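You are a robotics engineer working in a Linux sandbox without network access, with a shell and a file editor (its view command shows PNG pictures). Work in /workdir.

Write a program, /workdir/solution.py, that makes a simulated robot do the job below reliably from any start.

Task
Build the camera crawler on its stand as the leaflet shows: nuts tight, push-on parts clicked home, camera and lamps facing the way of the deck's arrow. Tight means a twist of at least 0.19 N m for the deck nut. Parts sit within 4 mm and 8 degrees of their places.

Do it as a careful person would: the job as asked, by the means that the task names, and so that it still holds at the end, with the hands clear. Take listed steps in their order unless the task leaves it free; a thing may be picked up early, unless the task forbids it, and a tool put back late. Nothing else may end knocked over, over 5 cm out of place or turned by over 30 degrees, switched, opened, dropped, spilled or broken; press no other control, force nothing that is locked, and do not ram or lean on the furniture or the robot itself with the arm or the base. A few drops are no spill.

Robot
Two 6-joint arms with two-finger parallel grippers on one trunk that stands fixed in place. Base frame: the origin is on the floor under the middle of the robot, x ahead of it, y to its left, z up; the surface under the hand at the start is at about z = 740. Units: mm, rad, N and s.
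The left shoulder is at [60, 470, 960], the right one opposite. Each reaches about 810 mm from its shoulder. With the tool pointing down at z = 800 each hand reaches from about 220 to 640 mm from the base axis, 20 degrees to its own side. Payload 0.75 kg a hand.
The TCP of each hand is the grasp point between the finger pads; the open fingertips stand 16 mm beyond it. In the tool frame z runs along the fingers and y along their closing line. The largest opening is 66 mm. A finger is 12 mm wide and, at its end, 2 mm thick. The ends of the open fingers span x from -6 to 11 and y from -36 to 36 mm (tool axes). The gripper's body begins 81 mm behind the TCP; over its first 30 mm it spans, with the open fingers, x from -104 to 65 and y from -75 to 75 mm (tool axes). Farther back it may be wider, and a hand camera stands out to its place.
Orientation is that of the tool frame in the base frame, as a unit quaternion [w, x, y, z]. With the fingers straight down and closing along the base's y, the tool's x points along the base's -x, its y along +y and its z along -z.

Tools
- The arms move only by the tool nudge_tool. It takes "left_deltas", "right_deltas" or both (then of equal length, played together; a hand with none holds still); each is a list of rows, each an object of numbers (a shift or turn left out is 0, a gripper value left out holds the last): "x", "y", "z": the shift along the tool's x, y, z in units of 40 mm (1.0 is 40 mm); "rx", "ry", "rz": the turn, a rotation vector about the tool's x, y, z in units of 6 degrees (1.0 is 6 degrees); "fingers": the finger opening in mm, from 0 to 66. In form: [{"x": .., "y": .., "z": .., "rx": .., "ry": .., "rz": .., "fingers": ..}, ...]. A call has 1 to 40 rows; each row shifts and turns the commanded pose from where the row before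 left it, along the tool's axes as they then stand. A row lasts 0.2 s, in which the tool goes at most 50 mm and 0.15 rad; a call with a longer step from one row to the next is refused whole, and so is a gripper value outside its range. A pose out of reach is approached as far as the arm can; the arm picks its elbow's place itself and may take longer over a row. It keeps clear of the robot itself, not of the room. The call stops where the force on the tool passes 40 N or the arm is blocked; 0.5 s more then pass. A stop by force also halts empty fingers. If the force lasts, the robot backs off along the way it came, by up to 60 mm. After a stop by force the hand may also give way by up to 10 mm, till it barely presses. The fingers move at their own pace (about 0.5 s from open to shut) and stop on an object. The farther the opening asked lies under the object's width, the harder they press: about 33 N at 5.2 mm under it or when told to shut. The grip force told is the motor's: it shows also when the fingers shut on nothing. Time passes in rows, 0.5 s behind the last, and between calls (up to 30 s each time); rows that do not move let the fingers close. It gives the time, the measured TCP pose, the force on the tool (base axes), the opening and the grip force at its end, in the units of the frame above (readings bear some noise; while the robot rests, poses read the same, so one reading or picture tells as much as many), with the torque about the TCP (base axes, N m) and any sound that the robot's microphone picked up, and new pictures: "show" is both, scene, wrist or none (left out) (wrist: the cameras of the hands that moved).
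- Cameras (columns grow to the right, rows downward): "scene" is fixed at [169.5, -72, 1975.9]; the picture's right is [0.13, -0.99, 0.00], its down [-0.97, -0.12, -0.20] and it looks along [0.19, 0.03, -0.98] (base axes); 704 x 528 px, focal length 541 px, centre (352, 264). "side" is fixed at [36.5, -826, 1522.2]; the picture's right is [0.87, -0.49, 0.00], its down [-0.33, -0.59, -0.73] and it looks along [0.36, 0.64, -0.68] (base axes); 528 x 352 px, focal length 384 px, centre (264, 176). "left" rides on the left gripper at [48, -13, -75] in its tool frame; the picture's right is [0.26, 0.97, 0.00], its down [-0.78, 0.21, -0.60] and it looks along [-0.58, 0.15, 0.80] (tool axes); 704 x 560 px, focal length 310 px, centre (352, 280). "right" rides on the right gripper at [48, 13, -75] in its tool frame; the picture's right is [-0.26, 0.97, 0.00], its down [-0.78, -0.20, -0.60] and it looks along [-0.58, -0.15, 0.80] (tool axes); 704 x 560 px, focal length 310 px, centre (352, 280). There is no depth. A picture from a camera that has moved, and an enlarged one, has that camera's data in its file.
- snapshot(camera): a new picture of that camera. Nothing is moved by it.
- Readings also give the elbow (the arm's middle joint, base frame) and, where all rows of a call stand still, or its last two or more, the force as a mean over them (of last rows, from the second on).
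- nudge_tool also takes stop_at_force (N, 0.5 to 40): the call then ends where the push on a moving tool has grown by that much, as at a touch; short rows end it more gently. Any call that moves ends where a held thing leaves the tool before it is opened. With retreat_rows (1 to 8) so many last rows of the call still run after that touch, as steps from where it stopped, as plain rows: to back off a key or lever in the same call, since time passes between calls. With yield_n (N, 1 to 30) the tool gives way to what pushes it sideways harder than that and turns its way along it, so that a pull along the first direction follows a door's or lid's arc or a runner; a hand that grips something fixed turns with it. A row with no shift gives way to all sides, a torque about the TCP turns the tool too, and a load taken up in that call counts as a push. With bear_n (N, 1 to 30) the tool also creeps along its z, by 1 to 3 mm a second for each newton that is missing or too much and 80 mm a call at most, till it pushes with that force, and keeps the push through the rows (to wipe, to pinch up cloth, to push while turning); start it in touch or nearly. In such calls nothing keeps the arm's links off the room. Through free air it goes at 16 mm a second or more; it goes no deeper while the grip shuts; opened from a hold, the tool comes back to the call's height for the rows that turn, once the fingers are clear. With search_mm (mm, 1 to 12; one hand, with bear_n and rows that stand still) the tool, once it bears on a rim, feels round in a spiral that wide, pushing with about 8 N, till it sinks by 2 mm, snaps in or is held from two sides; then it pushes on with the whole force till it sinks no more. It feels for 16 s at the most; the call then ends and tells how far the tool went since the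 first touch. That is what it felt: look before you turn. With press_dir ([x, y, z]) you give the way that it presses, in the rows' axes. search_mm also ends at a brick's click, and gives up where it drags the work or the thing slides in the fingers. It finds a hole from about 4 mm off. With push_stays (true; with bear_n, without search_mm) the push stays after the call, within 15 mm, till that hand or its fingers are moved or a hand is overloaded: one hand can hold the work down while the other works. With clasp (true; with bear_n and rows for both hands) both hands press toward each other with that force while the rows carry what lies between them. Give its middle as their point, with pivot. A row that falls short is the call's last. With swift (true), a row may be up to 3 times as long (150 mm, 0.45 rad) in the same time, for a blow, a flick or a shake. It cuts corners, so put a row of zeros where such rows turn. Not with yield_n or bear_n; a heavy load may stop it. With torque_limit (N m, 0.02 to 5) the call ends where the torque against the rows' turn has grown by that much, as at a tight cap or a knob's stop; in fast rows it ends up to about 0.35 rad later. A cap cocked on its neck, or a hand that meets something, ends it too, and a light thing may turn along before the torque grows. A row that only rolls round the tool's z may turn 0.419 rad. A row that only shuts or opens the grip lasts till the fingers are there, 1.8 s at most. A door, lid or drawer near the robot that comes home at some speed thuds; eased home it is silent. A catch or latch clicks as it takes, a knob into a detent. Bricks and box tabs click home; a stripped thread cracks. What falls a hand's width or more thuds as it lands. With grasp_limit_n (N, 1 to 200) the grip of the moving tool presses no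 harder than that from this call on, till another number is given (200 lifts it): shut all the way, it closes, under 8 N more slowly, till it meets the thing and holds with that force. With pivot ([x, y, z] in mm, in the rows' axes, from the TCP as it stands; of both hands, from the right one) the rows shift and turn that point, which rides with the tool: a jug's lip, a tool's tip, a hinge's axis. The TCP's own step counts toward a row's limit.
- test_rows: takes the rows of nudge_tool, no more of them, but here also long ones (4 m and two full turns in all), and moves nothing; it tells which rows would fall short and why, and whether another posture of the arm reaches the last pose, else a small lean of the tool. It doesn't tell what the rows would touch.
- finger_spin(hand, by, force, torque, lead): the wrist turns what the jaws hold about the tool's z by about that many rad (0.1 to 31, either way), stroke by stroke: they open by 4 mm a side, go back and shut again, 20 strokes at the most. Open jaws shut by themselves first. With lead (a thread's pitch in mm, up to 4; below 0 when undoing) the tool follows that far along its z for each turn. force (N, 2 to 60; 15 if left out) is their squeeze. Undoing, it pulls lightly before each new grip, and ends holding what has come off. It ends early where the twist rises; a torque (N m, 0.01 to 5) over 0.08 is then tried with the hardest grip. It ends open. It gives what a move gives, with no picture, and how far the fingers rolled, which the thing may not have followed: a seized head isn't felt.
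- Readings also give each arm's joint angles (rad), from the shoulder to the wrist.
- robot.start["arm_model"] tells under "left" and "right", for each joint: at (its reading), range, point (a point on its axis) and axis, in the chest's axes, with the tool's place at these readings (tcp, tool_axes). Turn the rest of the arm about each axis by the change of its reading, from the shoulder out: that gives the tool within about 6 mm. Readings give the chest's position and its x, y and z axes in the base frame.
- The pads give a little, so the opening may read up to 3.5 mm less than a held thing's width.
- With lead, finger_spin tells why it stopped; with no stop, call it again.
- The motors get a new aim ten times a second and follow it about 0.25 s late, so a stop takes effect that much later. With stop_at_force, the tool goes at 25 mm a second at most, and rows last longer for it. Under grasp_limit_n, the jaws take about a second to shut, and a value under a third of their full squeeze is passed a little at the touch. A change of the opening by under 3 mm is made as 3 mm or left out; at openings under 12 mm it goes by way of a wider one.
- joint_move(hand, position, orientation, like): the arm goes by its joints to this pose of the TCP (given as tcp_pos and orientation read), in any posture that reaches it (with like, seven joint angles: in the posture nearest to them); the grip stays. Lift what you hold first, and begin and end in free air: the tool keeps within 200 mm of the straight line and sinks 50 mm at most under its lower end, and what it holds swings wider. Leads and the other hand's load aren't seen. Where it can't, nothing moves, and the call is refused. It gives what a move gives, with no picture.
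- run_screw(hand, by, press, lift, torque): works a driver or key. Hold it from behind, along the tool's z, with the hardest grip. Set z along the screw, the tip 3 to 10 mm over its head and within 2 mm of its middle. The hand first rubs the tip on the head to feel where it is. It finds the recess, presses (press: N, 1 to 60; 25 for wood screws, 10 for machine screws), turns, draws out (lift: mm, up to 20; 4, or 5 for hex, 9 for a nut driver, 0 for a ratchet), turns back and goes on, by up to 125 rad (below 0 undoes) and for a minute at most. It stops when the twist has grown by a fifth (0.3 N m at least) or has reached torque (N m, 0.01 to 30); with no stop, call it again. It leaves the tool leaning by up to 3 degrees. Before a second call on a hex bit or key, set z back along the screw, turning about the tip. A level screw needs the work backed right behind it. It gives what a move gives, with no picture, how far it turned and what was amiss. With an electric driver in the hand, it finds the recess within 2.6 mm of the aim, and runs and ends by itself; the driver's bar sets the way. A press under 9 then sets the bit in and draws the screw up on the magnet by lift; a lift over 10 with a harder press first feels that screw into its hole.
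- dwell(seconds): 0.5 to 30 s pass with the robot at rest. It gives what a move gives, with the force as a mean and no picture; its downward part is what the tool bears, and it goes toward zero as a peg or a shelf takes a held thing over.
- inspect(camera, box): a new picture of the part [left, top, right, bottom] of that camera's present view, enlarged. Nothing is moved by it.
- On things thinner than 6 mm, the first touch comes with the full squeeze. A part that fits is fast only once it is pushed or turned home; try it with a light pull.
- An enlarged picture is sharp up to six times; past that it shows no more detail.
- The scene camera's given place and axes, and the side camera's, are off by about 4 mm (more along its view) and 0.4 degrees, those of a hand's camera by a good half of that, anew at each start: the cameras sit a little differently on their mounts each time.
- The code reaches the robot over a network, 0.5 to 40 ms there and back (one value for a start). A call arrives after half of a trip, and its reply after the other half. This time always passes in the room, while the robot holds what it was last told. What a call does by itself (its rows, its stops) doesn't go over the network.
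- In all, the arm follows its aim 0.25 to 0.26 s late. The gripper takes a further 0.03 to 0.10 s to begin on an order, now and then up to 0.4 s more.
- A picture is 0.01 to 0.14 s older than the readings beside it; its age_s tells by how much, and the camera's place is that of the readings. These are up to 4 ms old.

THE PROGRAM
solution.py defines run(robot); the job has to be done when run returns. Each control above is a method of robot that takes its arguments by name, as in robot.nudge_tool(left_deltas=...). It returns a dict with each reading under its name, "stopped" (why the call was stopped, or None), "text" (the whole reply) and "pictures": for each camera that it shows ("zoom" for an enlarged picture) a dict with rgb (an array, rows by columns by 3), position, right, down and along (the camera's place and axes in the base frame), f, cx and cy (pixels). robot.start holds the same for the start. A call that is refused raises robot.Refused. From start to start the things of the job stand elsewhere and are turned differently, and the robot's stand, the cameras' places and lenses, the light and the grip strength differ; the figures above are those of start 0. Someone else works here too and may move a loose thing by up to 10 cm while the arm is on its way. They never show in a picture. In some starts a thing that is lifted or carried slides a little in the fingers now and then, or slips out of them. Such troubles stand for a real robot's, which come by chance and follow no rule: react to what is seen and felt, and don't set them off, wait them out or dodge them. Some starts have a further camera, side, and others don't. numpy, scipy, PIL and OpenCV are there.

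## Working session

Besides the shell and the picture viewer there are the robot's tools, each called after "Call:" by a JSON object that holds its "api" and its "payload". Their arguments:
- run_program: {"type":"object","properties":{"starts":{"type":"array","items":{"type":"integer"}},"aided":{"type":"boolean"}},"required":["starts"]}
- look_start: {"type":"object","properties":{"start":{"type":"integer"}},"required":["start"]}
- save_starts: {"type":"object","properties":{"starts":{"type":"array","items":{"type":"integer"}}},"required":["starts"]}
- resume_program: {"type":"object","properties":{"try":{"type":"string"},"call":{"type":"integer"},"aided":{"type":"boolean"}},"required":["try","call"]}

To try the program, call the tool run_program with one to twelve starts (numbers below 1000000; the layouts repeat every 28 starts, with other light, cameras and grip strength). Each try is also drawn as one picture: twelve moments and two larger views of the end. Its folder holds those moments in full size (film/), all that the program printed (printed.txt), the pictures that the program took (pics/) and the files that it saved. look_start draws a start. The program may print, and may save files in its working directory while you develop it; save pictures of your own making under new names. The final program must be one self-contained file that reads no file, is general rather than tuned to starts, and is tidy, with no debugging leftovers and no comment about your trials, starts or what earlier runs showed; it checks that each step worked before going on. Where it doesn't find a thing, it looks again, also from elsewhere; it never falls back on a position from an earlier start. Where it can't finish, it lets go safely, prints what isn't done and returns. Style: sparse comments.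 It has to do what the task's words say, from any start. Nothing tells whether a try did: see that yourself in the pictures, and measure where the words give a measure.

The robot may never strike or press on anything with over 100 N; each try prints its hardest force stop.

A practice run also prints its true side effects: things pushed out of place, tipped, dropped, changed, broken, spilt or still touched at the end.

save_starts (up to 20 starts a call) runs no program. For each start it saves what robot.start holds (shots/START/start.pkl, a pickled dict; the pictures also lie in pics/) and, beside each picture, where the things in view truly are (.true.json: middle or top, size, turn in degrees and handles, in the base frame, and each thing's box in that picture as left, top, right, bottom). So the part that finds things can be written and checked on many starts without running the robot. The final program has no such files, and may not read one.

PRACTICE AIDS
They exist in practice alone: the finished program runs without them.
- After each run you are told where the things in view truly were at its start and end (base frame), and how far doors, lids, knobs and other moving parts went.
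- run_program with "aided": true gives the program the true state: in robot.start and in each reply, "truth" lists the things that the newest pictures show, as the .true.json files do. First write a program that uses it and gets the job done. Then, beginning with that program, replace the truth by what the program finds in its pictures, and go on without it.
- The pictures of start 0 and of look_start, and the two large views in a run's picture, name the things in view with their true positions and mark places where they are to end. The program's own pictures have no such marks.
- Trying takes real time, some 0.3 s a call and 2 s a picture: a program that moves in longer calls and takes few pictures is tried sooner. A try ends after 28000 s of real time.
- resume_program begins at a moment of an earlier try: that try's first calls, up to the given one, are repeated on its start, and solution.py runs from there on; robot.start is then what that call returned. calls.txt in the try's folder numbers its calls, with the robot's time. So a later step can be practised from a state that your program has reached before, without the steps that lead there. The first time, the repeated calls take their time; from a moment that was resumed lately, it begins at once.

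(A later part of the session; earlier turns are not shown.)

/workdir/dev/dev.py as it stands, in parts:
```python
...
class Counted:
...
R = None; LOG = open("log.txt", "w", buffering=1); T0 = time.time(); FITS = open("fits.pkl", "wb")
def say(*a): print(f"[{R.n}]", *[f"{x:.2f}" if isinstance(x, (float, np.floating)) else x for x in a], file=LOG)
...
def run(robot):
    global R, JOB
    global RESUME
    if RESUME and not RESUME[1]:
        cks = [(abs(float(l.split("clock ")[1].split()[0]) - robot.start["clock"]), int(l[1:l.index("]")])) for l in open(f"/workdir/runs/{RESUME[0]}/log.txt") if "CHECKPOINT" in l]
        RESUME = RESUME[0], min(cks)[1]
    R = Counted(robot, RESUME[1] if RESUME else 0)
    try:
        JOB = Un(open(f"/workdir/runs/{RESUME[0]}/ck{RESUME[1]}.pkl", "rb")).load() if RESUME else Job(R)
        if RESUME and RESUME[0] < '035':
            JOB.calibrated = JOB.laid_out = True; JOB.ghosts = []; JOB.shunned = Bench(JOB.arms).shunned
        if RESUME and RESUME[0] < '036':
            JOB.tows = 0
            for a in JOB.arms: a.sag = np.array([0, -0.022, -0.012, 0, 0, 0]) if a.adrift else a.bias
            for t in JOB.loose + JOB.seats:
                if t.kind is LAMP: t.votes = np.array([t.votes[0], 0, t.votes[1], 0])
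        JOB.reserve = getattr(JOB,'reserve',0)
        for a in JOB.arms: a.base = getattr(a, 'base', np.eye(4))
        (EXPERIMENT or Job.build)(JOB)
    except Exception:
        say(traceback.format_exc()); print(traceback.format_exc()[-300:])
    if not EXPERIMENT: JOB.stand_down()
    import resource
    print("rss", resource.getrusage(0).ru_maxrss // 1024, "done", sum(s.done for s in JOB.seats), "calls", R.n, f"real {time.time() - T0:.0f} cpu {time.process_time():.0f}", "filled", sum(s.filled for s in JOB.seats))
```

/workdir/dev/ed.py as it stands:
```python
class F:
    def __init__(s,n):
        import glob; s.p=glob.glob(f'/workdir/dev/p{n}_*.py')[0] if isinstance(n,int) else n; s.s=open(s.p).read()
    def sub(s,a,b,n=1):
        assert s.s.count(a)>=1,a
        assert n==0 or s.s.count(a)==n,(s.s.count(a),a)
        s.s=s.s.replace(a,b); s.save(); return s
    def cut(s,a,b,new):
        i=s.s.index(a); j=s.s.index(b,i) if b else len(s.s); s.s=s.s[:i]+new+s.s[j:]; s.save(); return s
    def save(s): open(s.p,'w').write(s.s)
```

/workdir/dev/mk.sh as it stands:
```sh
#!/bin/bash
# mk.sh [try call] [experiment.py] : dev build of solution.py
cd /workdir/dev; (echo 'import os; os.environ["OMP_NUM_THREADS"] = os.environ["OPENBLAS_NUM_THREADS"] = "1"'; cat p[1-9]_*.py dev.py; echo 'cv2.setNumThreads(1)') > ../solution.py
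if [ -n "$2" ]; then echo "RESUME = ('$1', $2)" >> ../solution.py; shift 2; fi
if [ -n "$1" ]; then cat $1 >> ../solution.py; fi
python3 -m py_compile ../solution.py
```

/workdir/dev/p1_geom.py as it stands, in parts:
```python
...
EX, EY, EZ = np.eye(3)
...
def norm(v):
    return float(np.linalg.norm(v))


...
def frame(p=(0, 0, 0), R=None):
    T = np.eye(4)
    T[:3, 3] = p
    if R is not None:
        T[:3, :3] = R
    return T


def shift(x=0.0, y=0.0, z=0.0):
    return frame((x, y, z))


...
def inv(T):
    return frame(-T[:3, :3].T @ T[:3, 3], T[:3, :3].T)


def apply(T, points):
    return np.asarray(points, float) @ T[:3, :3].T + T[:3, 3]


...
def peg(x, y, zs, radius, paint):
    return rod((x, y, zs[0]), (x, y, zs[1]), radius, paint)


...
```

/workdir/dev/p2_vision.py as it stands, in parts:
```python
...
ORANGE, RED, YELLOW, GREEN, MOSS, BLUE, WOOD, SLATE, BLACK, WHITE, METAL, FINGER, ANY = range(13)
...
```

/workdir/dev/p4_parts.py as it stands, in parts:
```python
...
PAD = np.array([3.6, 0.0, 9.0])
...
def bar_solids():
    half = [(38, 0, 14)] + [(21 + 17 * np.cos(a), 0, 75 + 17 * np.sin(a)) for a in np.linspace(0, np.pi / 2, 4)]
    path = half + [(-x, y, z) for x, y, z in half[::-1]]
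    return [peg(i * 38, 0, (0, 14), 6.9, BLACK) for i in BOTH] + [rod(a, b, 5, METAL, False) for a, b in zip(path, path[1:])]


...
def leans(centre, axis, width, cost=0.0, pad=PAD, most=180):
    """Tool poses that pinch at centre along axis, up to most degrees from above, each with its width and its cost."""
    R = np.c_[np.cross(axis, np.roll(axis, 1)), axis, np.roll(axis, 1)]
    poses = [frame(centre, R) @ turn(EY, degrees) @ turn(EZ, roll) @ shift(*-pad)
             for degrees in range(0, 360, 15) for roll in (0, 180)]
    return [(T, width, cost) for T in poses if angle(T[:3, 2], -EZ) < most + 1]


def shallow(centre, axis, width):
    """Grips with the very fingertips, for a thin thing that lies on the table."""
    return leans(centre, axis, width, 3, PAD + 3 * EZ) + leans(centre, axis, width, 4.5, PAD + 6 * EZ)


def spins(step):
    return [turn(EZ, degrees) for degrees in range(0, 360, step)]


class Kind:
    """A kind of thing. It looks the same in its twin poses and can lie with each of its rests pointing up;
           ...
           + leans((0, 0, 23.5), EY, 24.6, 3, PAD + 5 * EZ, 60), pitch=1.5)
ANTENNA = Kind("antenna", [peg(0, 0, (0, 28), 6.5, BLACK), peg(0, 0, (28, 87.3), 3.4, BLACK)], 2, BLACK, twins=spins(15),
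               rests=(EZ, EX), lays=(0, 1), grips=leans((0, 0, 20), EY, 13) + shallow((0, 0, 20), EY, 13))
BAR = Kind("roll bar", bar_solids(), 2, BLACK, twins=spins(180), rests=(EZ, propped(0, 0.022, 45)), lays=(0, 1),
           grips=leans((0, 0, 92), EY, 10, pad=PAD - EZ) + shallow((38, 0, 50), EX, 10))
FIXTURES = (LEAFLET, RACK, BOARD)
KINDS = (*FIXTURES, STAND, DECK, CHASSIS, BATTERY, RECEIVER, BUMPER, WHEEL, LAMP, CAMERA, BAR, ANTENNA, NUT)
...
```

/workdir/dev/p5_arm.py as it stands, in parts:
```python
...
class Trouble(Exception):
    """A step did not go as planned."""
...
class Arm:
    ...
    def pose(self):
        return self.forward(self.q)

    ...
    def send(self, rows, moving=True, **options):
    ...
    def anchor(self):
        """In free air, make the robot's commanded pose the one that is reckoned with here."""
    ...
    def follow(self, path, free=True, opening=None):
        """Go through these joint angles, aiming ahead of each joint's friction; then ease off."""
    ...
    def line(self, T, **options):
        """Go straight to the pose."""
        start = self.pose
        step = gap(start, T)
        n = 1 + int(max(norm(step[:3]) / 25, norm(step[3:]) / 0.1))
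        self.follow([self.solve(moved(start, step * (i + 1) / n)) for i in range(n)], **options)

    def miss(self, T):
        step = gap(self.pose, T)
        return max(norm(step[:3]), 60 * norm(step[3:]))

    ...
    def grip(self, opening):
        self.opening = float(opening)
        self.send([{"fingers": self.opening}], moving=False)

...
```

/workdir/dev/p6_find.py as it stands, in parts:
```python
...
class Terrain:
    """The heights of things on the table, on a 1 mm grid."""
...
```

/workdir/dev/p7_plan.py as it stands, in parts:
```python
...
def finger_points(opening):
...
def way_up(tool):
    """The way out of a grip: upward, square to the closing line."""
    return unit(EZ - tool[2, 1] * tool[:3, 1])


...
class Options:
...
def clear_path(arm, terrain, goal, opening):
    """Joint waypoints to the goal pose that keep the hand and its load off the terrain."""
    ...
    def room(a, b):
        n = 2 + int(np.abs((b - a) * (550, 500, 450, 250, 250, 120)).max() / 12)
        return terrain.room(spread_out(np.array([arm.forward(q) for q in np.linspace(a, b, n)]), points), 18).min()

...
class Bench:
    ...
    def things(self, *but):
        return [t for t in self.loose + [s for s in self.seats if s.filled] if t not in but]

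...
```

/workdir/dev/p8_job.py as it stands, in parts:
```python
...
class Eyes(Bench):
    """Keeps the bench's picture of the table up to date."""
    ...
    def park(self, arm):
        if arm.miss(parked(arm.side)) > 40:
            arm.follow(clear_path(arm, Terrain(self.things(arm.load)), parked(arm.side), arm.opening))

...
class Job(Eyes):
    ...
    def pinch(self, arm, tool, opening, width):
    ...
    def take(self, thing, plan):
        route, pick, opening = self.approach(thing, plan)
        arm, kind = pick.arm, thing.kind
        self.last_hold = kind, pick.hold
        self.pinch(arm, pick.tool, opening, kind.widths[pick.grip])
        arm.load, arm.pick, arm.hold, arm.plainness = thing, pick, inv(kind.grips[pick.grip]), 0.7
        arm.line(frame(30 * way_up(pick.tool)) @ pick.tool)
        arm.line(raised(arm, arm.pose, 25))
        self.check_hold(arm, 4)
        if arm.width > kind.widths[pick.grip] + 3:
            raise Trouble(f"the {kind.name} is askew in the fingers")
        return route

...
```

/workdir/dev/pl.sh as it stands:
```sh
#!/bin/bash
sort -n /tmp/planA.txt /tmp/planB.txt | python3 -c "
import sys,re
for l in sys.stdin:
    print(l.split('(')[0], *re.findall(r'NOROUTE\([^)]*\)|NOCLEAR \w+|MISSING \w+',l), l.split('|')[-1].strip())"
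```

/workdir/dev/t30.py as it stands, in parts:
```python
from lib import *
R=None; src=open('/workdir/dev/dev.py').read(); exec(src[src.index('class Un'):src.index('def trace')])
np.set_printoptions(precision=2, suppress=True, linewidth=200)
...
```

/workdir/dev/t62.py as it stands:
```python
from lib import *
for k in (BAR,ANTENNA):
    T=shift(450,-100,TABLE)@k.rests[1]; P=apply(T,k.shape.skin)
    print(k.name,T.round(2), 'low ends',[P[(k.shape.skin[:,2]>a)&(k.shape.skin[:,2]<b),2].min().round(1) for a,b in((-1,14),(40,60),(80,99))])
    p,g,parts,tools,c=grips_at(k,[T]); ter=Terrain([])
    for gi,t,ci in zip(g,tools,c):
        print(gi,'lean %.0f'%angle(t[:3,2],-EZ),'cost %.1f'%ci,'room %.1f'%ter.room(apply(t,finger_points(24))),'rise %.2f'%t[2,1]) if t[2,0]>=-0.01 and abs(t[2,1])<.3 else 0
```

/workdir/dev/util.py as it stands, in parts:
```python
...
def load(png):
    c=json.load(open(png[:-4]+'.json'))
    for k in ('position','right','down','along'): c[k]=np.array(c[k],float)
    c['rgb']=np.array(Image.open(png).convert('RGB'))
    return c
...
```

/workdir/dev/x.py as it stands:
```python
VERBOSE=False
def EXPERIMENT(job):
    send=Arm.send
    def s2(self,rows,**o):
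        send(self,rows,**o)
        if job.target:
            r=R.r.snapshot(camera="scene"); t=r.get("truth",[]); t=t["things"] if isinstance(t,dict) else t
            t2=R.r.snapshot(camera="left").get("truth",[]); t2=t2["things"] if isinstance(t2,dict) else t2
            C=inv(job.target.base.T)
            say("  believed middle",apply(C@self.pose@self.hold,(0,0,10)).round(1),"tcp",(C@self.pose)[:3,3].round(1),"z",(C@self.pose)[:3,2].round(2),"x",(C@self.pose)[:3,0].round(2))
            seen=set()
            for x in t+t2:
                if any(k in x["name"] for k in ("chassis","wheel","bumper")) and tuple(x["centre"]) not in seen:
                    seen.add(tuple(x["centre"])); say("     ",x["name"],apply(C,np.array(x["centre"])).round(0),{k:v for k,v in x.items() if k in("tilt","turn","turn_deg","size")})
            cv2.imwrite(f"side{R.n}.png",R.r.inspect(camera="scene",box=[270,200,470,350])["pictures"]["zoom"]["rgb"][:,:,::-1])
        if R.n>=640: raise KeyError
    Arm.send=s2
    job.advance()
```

```bash
cd /workdir/dev; cat > e1.py <<'EOF'
from ed import *
f=F(4)
f.cut('def shallow(','def spins(','')
f.cut('ANTENNA = Kind(','FIXTURES = ','''ANTENNA = Kind("antenna", [peg(0, 0, (0, 28), 6.5, BLACK), peg(0, 0, (28, 87.3), 3.4, BLACK)], 2, BLACK, twins=spins(15),
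               rests=(EZ, EX), lays=(0, 1), grips=leans((0, 0, 20), EY, 13) + leans((0, 0, 20), EY, 13, 4, PAD + 6 * EZ))
BAR = Kind("roll bar", bar_solids(), 2, BLACK, twins=spins(180), rests=(EZ, EY - 0.022 * EZ), lays=(0, 1),
           grips=leans((0, 0, 92), EY, 10, pad=PAD - EZ) + leans((38, 0, 50), EX, 10, 3) + leans((38, 0, 50), EX, 10, 4, PAD + 6.5 * EZ))
''')
f=F(8)
f.sub('''        self.pinch(arm, pick.tool, opening, kind.widths[pick.grip])
        arm.load, arm.pick, arm.hold, arm.plainness = thing, pick, inv(kind.grips[pick.grip]), 0.7
        arm.line(frame(30 * way_up(pick.tool)) @ pick.tool)
''','''        room = Terrain(self.things(thing)).room(apply(pick.tool, finger_points(opening)))
        tool = shift(z=-room * (kind in (ANTENNA, BAR) and room < 6)) @ pick.tool
        self.pinch(arm, tool, opening, kind.widths[pick.grip])
        arm.load, arm.pick, arm.hold, arm.plainness = thing, pick, inv(tool) @ pick.tool @ inv(kind.grips[pick.grip]), 0.7
        arm.line(frame(30 * way_up(tool)) @ tool)
''')
EOF
python3 e1.py; python3 t62.py | awk '$3>40 || NF>9'; cat > drop.py <<'EOF'
# sabotage: DROPS = {kind name: count}
import random
_travel = Eyes.travel
def _drop(self, arm, T, opening=None):
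    k = arm.load and arm.load.kind.name
    if k and DROPS.get(k, 0) > 0 and arm.miss(T) > 80:
        DROPS[k] -= 1; rng = random.Random(SEED + R.n)
        for other in self.arms:
            if other is not arm: self.park(other)
        arm.anchor()
        path = clear_path(arm, Terrain(self.things(arm.load)), T, 0); P = np.array([arm.q] + list(path))
        d = np.r_[0, np.cumsum(np.linalg.norm(np.diff(P, axis=0), axis=1))]; at = d[-1] * rng.uniform(*SPAN); i = np.searchsorted(d, at)
        arm.follow(list(P[1:i]) + [P[i - 1] + (P[i] - P[i - 1]) * (at - d[i - 1]) / (d[i] - d[i - 1])])
        w = arm.width; arm.grip(min(w + 25, 66)); arm.send([{}] * 3); arm.grip(0); say("SABOTAGE", k, arm.pose[:3, 3].round(), arm.width)
        raise Trouble("the held thing left the tool")
    _travel(self, arm, T, opening)
Eyes.travel = _drop
EOF
sleep 200; ./pl.sh | grep -v snags | cut -c1-150; grep -c "snags \[np.int64(0)\]" /tmp/plan[AB].txt; grep snags /tmp/plan[AB].txt | grep -v "\[np.int64(0)\]"; pgrep -f t21.py
```

```text
roll bar [[  1.     0.     0.   450.  ]
 [  0.     0.     0.     1.  ]] low ends [np.float64(740.0), np.float64(740.9), np.float64(740.2)]
115 lean 44 cost 4.0 room 1.8 rise 0.00
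102 lean 44 cost 4.0 room 1.8 rise 0.00
 [   0.      0.      0.      1.  ]] low ends [np.float64(740.0), np.float64(743.1), np.float64(743.1)]
79 lean 45 cost 4.0 room 1.8 rise 0.00
90 lean 45 cost 4.0 room 1.8 rise 0.00
55 lean 45 cost 4.0 room 1.8 rise 0.00
66 lean 45 cost 4.0 room 1.8 rise -0.00
0: [505.  -6.] 63 -> [335. -57.] -63  26 legs 55+15s
1: [461.  38.] 2 -> [365. -35.] -179  22 legs 47+19s
2: [569. 165.] 95 -> [383.  56.] 74  NOCLEAR wheel 30 legs 76+16s
3: [527.  38.] 59 -> [333.  30.] 113  25 legs 61+16s
4: [517.  29.] 90 -> [388.  13.] 66  29 legs 70+13s
5: [527.  12.] 90 -> [408.  27.] 61  29 legs 63+13s
6: [504.  53.] 171 -> [384. -54.] -0  23 legs 61+17s
7: [530.  57.] 168 -> [387. -40.] -5  28 legs 60+12s
8: [527. 128.] 86 -> [419.  58.] 46  35 legs 82+15s
9: [511. 121.] 90 -> [398.  76.] 49  30 legs 66+18s
10: [565. 142.] 114 -> [381.  58.] 77  29 legs 58+20s
11: [560. 326.] 160 -> [424. 338.] 7  27 legs 53+19s
12: [520.  40.] -6 -> [358.  12.] -154  22 legs 45+13s
13: [492.  57.] 45 -> [356. -25.] 15  23 legs 47+20s
14: [577. 259.] 167 -> [443. 269.] 11  28 legs 47+25s
15: [577.  41.] 156 -> [407. -62.] -11  29 legs 58+17s
16: [586.  -8.] 36 -> [403. -55.] -2  25 legs 44+13s
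17: [530. 141.] 78 -> [366.  70.] -155  26 legs 50+15s
18: [494. 206.] 31 -> [357.  82.] 14  24 legs 46+18s
19: [500.  32.] 72 -> [383.  24.] 106  23 legs 43+15s
21: [552. 109.] 166 -> [394.  50.] 28  29 legs 57+15s
/tmp/planA.txt:10
/tmp/planB.txt:11
17490
17494
```

```bash
cd /workdir/dev; sleep 215; ./pl.sh | grep -v snags | tail -8| cut -c1-170; grep snags /tmp/plan[AB].txt | grep -v "\[np.int64(0)\]"; pgrep -f t21.py; grep -h "^2:" /tmp/planA.txt; for r in 1015 1019 1021; do grep CHECKPOINT ../runs/040_start$r/log.txt | awk '$3==15 || $3==17' | awk '{printf "%s:%s ",$1,$3}'; echo; done
```

```text
19: [500.  32.] 72 -> [383.  24.] 106  23 legs 43+15s
20: [519. -25.] -1 -> [408. -46.] -13  26 legs 47+14s
21: [552. 109.] 166 -> [394.  50.] 28  29 legs 57+15s
22: [572. -81.] 50 -> [365. -60.] -86  25 legs 45+16s
23: [616. 164.] 172 -> [463. 182.] 15  NOCLEAR deck 31 legs 107+20s
24: [504. 157.] -1 -> [430. 102.] 26  28 legs 56+18s
25: [524. 137.] 23 -> [364.  39.] -176  NOROUTE(deck nut [850. 344. 752.] r1 take inf) 21 legs 44+17s
26: [551.  81.] 54 -> [393.  52.] 49  NOCLEAR bumper 28 legs 58+13s
/tmp/planB.txt:# snags [1, 1, 1, 1, 1]
17494
2: [569. 165.] 95 -> [383.  56.] 74 (76s) antR0/0* lamL45/45* recR0/0* wheR5/11* wheL4/4* bumR0/0* bumL30/30* masR15/15* masL0/0* lamR15/15* lamL0/0* NOCLEAR wheel unit > | chaL4/0 wheR0/0 wheL11/15 wheR15/15 wheR30/30 batL0/0 bumR0/0 bumL30/30 decL1/0 decR0/0 decR30/30 recR0/0 masL45/45 lamL0/0 lamL45/45 antR0/0 antR0/0 rolR15/15 rolR30/30 | 30 legs 76+16s
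[1428]:15 [1429]:15 [1451]:15 [1501]:17 [1502]:17 [1525]:17 
[1059]:15 [1060]:15 [1084]:15 [1126]:17 [1127]:17 [1151]:17 [1175]:17 
[1351]:15 [1352]:15 [1374]:15 [1422]:17 [1423]:17 [1446]:17 
```

```bash
cd /workdir/dev; grep -hE "^(23|26):" /tmp/plan[AB].txt | cut -c1-330; python3 -c "
import cv2,numpy as np
ims=[cv2.resize(cv2.imread(f'/tmp/{n}.png'),None,fx=.6,fy=.6) for n in ('gap2_whe','gap23_dec','gap26_bum')]
cv2.imwrite('/workdir/pics/m.png',np.vstack(ims))"
```

```text
26: [551.  81.] 54 -> [393.  52.] 49 (58s) lamL30/60* decL0/0* bumR1/0* bumL0/0* masR14/75* masR45/45* masL15/15* NOCLEAR bumper > lamR45/45* lamL0/0* | chaL0/0 wheR0/0 wheR15/15 wheR30/30 wheR39/30 batL0/0 bumL0/0 bumR0/0 decL1/0 decL0/0 decR0/0 recL15/15 masL45/45 lamL0/0 lamL0/0 antR0/0 antR15/15 rolR15/15 rolR30/30 | 28 legs
23: [616. 164.] 172 -> [463. 182.] 15 (107s) batL5/0* wheR22/23* wheL8/8* NOCLEAR deck > lamL30/60* wheR15/29* rolR0/0* rolL45/45* decR60/30* | chaL0/0 wheL11/15 wheL62/30 wheL54/45 wheR15/11* wheR39/30 batL0/0 bumL30/30 bumR46/45 decL1/15 decL45/45 decR45/45 recL0/0 masR0/0* masL30/60 lamL0/0 lamR0/0* lamL45/45 antR30/30 antL45
```

View /workdir/pics/m.png

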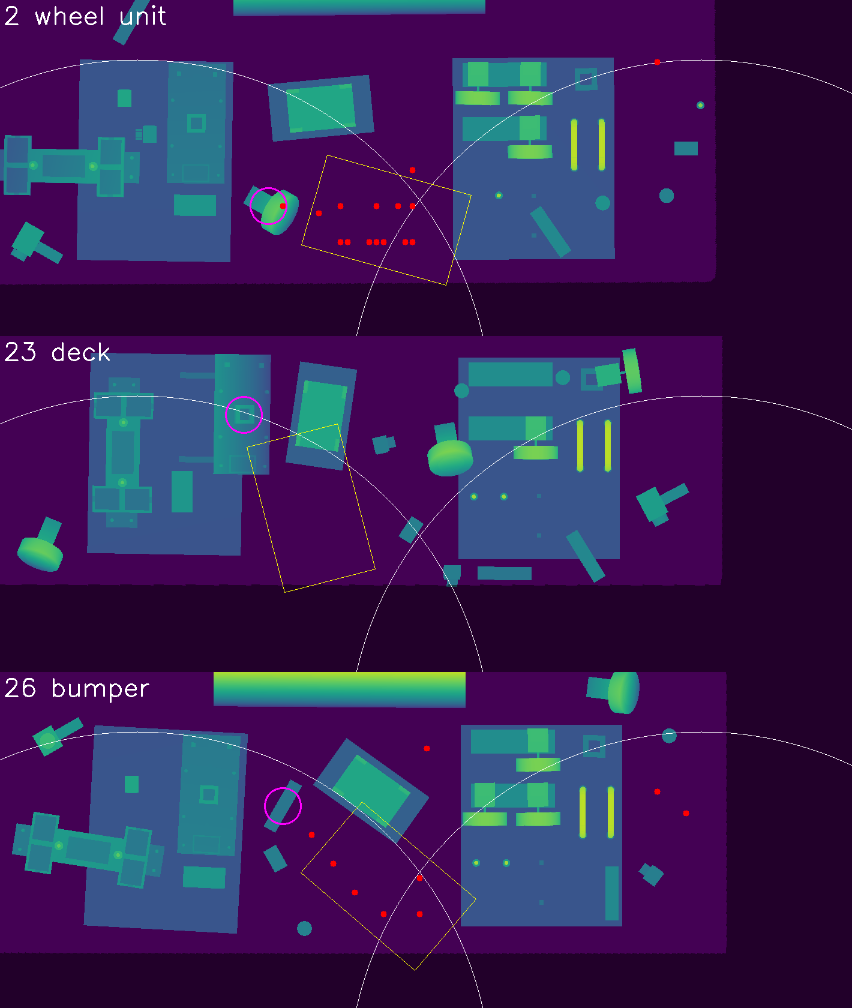

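```bash
cd /workdir/dev; python3 - <<'EOF'
from ed import *
f=F('/workdir/dev/dev.py')
f.cut('        cks = [(abs(','    R = Counted(','''        import glob
        cks = [(abs(float(l.split("clock ")[1].split()[0]) - robot.start["clock"]), int(l[1:l.index("]")]), p.split("/")[3]) for t in RESUME[0].split(",") for p in glob.glob(f"/workdir/runs/{t}*/log.txt") for l in open(p) if "CHECKPOINT" in l]
        RESUME = min(cks)[2], min(cks)[1]; print(min(cks))
''')
f.sub("        JOB.reserve = getattr(JOB,'reserve',0)\n","        JOB.reserve = getattr(JOB,'reserve',0)\n        JOB.shunned = {k: v if len(v) == 2 * len(k.grips) else np.zeros(2 * len(k.grips)) for k, v in JOB.shunned.items()}\n")
EOF
(echo 'DROPS={"antenna":2,"roll bar":2}; SEED=1; SPAN=(0.1,0.6)'; cat drop.py) > x.py; ./mk.sh 040_start1019,040_start1021,040_start1015 0 x.py; pgrep -f t21.py
```

```text
(no output)
```

Call:
{"api": "resume_program", "payload": {"try": "040_start1019", "call": 1059, "aided": true}}

```text
start 1019: the program ran to its end; ended at 2516 s after 349 calls; force stops 0; side effects: none; picture: runs/043_start1019/film.png
truly, at the start (base frame, mm): work stand middle [560.0, 325.0, 768.0], turned -21.0 degrees; crawler chassis middle [491.0, 774.0, 778.0], turned -56.0 degrees; drive wheel unit middle [529.0, 99.0, 787.0], turned -90.0 degrees; drive wheel unit middle [529.0, 11.0, 787.0], turned -90.0 degrees; drive wheel unit middle [619.0, 99.0, 787.0], turned -90.0 degrees; drive wheel unit middle [619.0, 11.0, 787.0], turned -90.0 degrees; battery pack middle [410.0, 499.0, 762.0], turned -113.0 degrees; crawler bumper middle [380.0, -214.0, 750.0], turned -72.0 degrees; crawler bumper middle [362.0, -120.0, 759.0], turned -63.0 degrees; crawler deck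 middle [557.0, 548.0, 769.0], turned 0.0 degrees; roll bar middle [517.0, -63.0, 799.0], turned 0.0 degrees; roll bar middle [517.0, -109.0, 799.0], turned 0.0 degrees; radio receiver middle [353.0, 306.0, 752.0], turned -39.0 degrees; mast camera middle [432.0, 185.0, 760.0], turned -113.0 degrees; deck nut middle [611.0, 200.0, 752.0], turned -17.0 degrees; deck nut middle [332.0, 80.0, 761.0], turned -26.0 degrees
truly, at the end (base frame, mm): work stand middle [432.0, 351.0, 768.0], turned 17.0 degrees; crawler chassis middle [433.0, 352.0, 816.0], turned -163.0 degrees; drive wheel unit middle [346.0, 369.0, 810.0], turned -163.0 degrees; drive wheel unit middle [495.0, 414.0, 810.0], turned -163.0 degrees; drive wheel unit middle [370.0, 290.0, 810.0], turned 17.0 degrees; drive wheel unit middle [520.0, 335.0, 810.0], turned 17.0 degrees; battery pack middle [433.0, 351.0, 813.0], turned -163.0 degrees; crawler bumper middle [324.0, 319.0, 806.0], turned 17.0 degrees; crawler bumper middle [541.0, 385.0, 806.0], turned -162.0 degrees; crawler deck middle [432.0, 352.0, 841.0], turned 17.0 degrees; roll bar middle [420.0, -91.0, 755.0], turned 57.0 degrees; roll bar middle [496.0, -171.0, 751.0], turned 6.0 degrees; radio receiver middle [353.0, 328.0, 846.0], turned 17.0 degrees; mast camera middle [436.0, 353.0, 875.0], turned 17.0 degrees; deck nut middle [480.0, 366.0, 846.0], turned -19.0 degrees; deck nut middle [385.0, 337.0, 846.0], turned -16.0 degrees
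(0.0, 1059, '040_start1019')
ile "solution.py", line 2365, in take
    route, pick, opening = self.approach(thing, plan)
                           ~~~~~~~~~~~~~^^^^^^^^^^^^^
  File "solution.py", line 2339, in approach
    raise Trouble(f"the {thing.kind.name} can't be got at")
<run_path>.Trouble: the roll bar can't be got at

rss 362 done 17 calls 1408 real 1286 cpu 196 filled 17
```

```bash
cd /workdir/runs/043_start1019; grep -vE "survey|stays|say down|truth|RELERR|CHECKPOINT|fit base" log.txt | cut -c1-170 | head -90
```

```text
[1062] fit look antenna 0.80 56 [ 0.9 -0.4  0.  -0.3 -0.2  0. ] at [433.1 110.6 749. ] 
[1071] pinch 11.90 13 [ 0.1 -0.9 -1.4 -0.3 -0.3 -0.2]
[1074] fit held antenna 0.75 47 [ 1.2  0.1 -0.7  0.1  0.5 -0.3] at [430.2 112.4 801.5] 
[1076] TEXT nudge_tool heard: thud
[1078] SABOTAGE antenna [429. 193. 883.] 0.00
[1078] TROUBLE the held thing left the tool @ ['advance', 'fit_next', 'insert', 'aim_at', '_drop'] 
[1098] fit look antenna 0.77 56 [-0.8  1.  -0.1 -0.3 -0.4 -0.1] at [431.5  61.9 748.9] 
[1104]   lower 0 [ 0.9 -0.8  4.  -0.3 -0.3 -0. ] [ 1.7 -2.4  0. ]
[1106] pinch 11.60 13 [ 0.   0.8  0.1  0.1 -0.1 -0. ]
[1109] fit held antenna 0.73 46 [-0.9  0.1  0.4  0.3  0.1 -0.2] at [432.   61.1 797.3] 
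[1111] TEXT nudge_tool heard: thud
[1113] SABOTAGE antenna [440. 164. 889.] 0.00
[1113] TROUBLE the held thing left the tool @ ['advance', 'fit_next', 'insert', 'aim_at', '_drop'] 
[1133] fit look antenna 0.83 34 [-0.2  0.1 -0.  -0.3 -0.  -0. ] at [426.3 197.1 740. ] 
[1141] pinch 11.60 13 [-0.2 -0.4  0.1 -0.3  0.2  0.2]
[1144] fit held antenna 0.74 29 [ 0.4  0.2  0.4 -0.5 -0.1  0.4] at [428.6 196.6 794.2] 
[1146] fit held antenna 0.70 30 [-0.1 -0.1  0.1  0.   0.   0.2] at [361.5 283.3 902.7] 
[1151] fit held antenna 0.61 29 [ 0.  -0.  -0.1 -0.1 -0.1  0.1] at [360.4 287.9 853.1] 
[1156] say hover antenna [ 0.9  0.4 15.5 -0.4 -0.1 -0. ] F [ 3.2 -2.7 -1.7] w 11.60 t 2033
[1160] fit held antenna 0.50 30 [-0.3  0.   0.3  0.1  0.   0.2] at [360.7 288.6 834.5] 
[1160] say seen antenna [-0.   0.2  1.1  0.   0.2 -0.3] F [-1.5  0.  -0.5] w 11.60 t 2037
[1161] say push 5 5.95 [ 2.3 -2.1  6.5] 11.60
[1162] say push 9 5.75 [ 3.9 -1.3 12.1] 11.60
[1163] TEXT nudge_tool heard: snap
[1163] say push 13 4.65 [ 4.6 -2.  15.7] 11.60
[1171] fit look antenna 0.48 21 [-12.8  -4.8   0.2  -3.1  -1.8  -0. ] at [424.9 161.5 740.2] 
[1173] fit look antenna 0.41 34 [-17.5  -4.8   2.3  -4.8   4.   -0.4] at [407.5 156.7 742.5] 
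[1175] fit look antenna 0.49 22 [ 0.7 -0.   2.1 -4.3 -2.1  0.5] at [408.1 156.7 744.6] 
[1184] pinch 0.00 13 [ 0.2  0.6  0.2 -0.1 -0.1  0.2]
[1184] TROUBLE the grip missed @ ['advance', 'fit_next', 'take', 'pinch'] 
[1198] fit look antenna 0.86 79 [-0.8 -0.5  0.2  2.3 -8.1  0. ] at [430.6 164.1 746.7] 
[1200] fit look antenna 0.90 74 [ 0.4  0.3 -1.  -1.4  5.   0.5] at [431.  164.4 745.7] 
[1206] pinch 11.60 13 [ 1.1  0.   0.6 -0.  -0.   0.2]
[1209] fit held antenna 0.91 58 [-0.3 -0.2 -2.4  0.7 -1.8  0.2] at [431.1 163.6 803.6] 
[1211] fit held antenna 0.78 58 [ 0.1 -0.3 -1.1  0.4 -1.  -0. ] at [289.2 434.9 908.6] 
[1215] fit held antenna 0.77 58 [-0.1  0.4  0.9  0.1  0.8 -0.5] at [337.6 361.8 851.3] 
[1219] say hover antenna [ 0.1 -0.2 15.  -0.2 -0.  -0. ] F [ 2.4 -0.4 -2.2] w 11.60 t 2115
[1222] TEXT nudge_tool the left tool went since the first touch: [-0.3, 0.5, -9.9] | heard: snap | stopped in row 5 (left hand): it sank and bears again, or is held from 
[1222] say felt antenna [ 0.5  0.3  1.5 -1.1 -0.6  0.3] F [0.6 0.7 1.4] w 11.60 t 2123
[1223] fit held antenna 0.74 57 [ 0.1  0.3 -0.5 -0.4 -0.4 -0.8] at [339.1 362.6 835.1] 
[1223] say seen antenna [ 0.3  0.7  1.8 -0.5  0.1  0.3] F [0.6 0.7 1.4] w 11.60 t 2123
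[1228] say anchor [-0.2  0.1  0.1  0.  -0.   0. ] [  0. -20.  -6.  -0.   3.  -0.]
[1232] fit look roll bar 0.81 84 [ 0.9  1.5 -0.1 -0.1  0.   0.4] at [ 517.4 -110.1  748.9] 
[1238] pinch 8.40 10 [-0.5 -0.1  1.2 -0.   0.1  0.2]
[1241] fit held roll bar 0.78 61 [-1.   1.4  0.5 -0.9 -0.2  0.2] at [ 517.7 -109.7  801.4] 
[1245] SABOTAGE roll bar [ 501. -121.  897.] 0.00
[1245] TROUBLE the held thing left the tool @ ['advance', 'fit_next', 'lay', '_drop'] 
[1259] fit look roll bar 0.81 86 [ 0.6  1.3 -0.1 -0.1  0.   0.3] at [517.1 -64.2 748.9] 
[1266] pinch 8.40 10 [-0.2  0.3 -1.1 -0.1  0.3 -0. ]
[1269] fit held roll bar 0.80 60 [-1.3  0.6 -1.7 -0.5 -0.4  0.1] at [517.3 -63.5 805.5] 
[1273] SABOTAGE roll bar [ 472. -120.  911.] 0.00
[1273] TROUBLE the held thing left the tool @ ['advance', 'fit_next', 'lay', '_drop'] 
[1287] fit look roll bar 0.56 242 [ 1.6  0.1 -0.7  2.8 -2.5  1.9] at [ 491.8 -125.6  754.3] 
[1289] fit look roll bar 0.45 240 [-1.3 -1.3 -7.  -3.3 -4.1 -0.3] at [ 490.5 -126.9  747.3] 
[1289] TROUBLE the roll bar can't be got at @ ['advance', 'fit_next', 'take', 'approach'] 
[1304] fit seated bumper 0.68 150 [-0.7 -0.4  1.3  0.8 -0.2  0.6]
[1308] fit seated bumper 0.73 151 [ 1.1  0.7  1.3 -0.4 -0.   1.5]
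[1312] fit look roll bar 0.69 253 [ 2.2  4.3  0.2  4.2  3.7 -2.1] at [ 462.5 -120.5  756.3] 
[1314] fit look roll bar 0.79 237 [-0.9  0.8  0.3  0.1  0.2  0.1] at [ 461.6 -119.7  756.6] 
[1314] TROUBLE the roll bar can't be got at @ ['advance', 'fit_next', 'take', 'approach'] 
[1328] fit look roll bar 0.57 238 [ 1.8  0.2 -1.   2.7 -2.6  2. ] at [ 492.  -125.4  754.2] 
[1330] fit look roll bar 0.46 240 [-1.5 -1.3 -6.8 -3.2 -4.1 -0.3] at [ 490.5 -126.7  747.3] 
[1330] TROUBLE the roll bar can't be got at @ ['advance', 'fit_next', 'take', 'approach'] 
[1344] fit look roll bar 0.67 248 [ 2.6  4.8  0.1  4.6  4.5 -1.9] at [ 462.6 -120.3  756.2] 
[1346] fit look roll bar 0.80 235 [-0.9  0.5  0.4  0.1  0.2  0.1] at [ 461.7 -119.9  756.6] 
[1346] TROUBLE the roll bar can't be got at @ ['advance', 'fit_next', 'take', 'approach'] 
[1360] fit look roll bar 0.57 240 [ 0.6  0.6  1.1  3.6 -1.1  2.3] at [ 490.8 -125.   756.1] 
[1362] fit look roll bar 0.46 243 [-0.7 -2.1 -8.8 -4.1 -5.1 -0.7] at [ 490.1 -127.2  747.3] 
[1362] TROUBLE the roll bar can't be got at @ ['advance', 'fit_next', 'take', 'approach'] 
[1377] fit seated bumper 0.57 150 [-0.8  0.3  0.7  0.1  0.1  0.2]
[1381] fit seated bumper 0.71 151 [ 1.3  0.6  1.  -0.6 -0.1  1.6]
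[1385] fit look roll bar 0.69 250 [ 2.4  4.6  0.1  4.5  4.1 -1.9] at [ 462.6 -120.4  756.3] 
[1387] fit look roll bar 0.81 233 [-0.8  0.6  0.3  0.   0.2  0.1] at [ 461.7 -119.8  756.6] 
[1387] TROUBLE the roll bar can't be got at @ ['advance', 'fit_next', 'take', 'approach'] 
[1401] fit look roll bar 0.56 241 [ 1.9 -0.1 -1.   2.9 -1.8  1.7] at [ 492.2 -125.7  754.4] 
[1403] fit look roll bar 0.46 241 [-1.6 -1.1 -7.1 -3.5 -3.7 -0.5] at [ 490.5 -126.7  747.3] 
[1403] TROUBLE the roll bar can't be got at @ ['advance', 'fit_next', 'take', 'approach'] 
[1403] Traceback (most recent call last):
  File "solution.py", line 2889, in run
    (EXPERIMENT or Job.build)(JOB)
    ~~~~~~~~~~~~~~~~~~~~~~~~~^^^^^
  File "solution.py", line 2769, in build
    self.advance()
    ~~~~~~~~~~~~^^
  File "solution.py", line 2712, in advance
    self.fit_next(seat.kind)
    ~~~~~~~~~~~~~^^^^^^^^^^^
  File "solution.py", line 2693, in fit_next
    route = self.take(part, lambda: self.routes([part], [seat], self.things())[0][0])
  File "solution.py", line 2365, in take
```

View /workdir/runs/043_start1019/film.png

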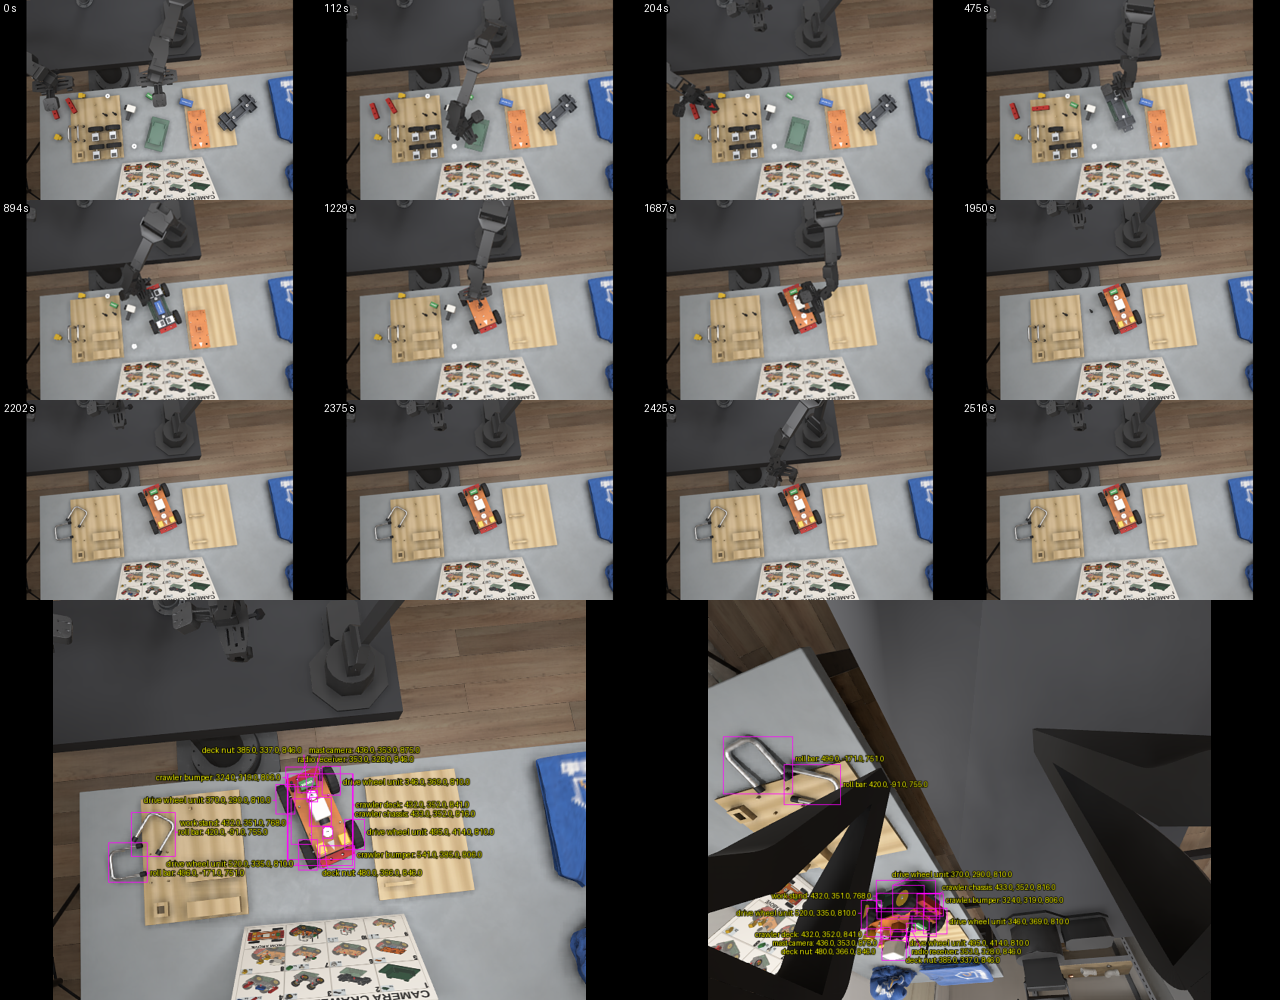

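```bash
cd /workdir/dev; wc -l p*.py; cat t50.py; cat t30.py; ls ../runs/043_start1019 | head -30
```

```text
   222 p1_geom.py
   291 p2_vision.py
    54 p3_kin.py
   184 p4_parts.py
   289 p5_arm.py
   367 p6_find.py
   533 p7_plan.py
   862 p8_job.py
   142 pm.py
  2944 total
from t30 import *
import time
run,n,kn=sys.argv[1],int(sys.argv[2]),sys.argv[3]
b=ck(run,n); kind=next(k for k in KINDS if k.name.startswith(kn))
def tl(T): return round(angle(T[:3,2],-EZ))
def show(name,o):
    for i in range(len(o.cost)): o.check(i)
    k=np.flatnonzero(np.isfinite(o.cost)); print(name,len(o.cost),len(k),sorted({(int(o.arm[i]),int(o.grip[i]),tl(o.tool[i])) for i in k})[:24])
    return set(o.hold[k])
for t in [t for t in b.parts if t.kind is kind]:
  print('PART',t.middle,t.T[2,:3],t.votes,t.sure)
  for x in b.empty_seats(kind):
    print(x.middle,[round(norm((x.middle-shoulder(a.side))[:2])) for a in b.arms]); g=show('goal',b.goal([x]))
    t0=time.time(); r=b.routes([t],[x],b.things())[0][0]; print('route',r and (r.cost,r.relays,r.pick.arm.side,r.pick.grip,r.put.part[:3,3]),time.time()-t0)
  st=show('start',b.ways_to_take(t,b.things())); P=b.places(t.kind,b.things(t)); pl=show('places',P)
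  print(g&st,g&pl,len(st&pl))
  print(sorted({tuple(p[:3,3].round(-1)[:2].tolist()) for p in P.part}))
from lib import *
R=None; src=open('/workdir/dev/dev.py').read(); exec(src[src.index('class Un'):src.index('def trace')])
np.set_printoptions(precision=2, suppress=True, linewidth=200)
def ck(run,n):
    j=Un(open(glob.glob(f'/workdir/runs/{run}*/ck{n}.pkl')[0],'rb')).load()
    for a in j.arms: a.base=getattr(a,'base',np.eye(4))
    return j
calls.txt
ck1060.pkl
ck1156.pkl
ck1168.pkl
ck1169.pkl
ck1219.pkl
ck1228.pkl
ck1229.pkl
ck1305.pkl
ck1309.pkl
ck1378.pkl
ck1382.pkl
film
film.png
fits.pkl
log.txt
pics
printed.txt
solution.py
```

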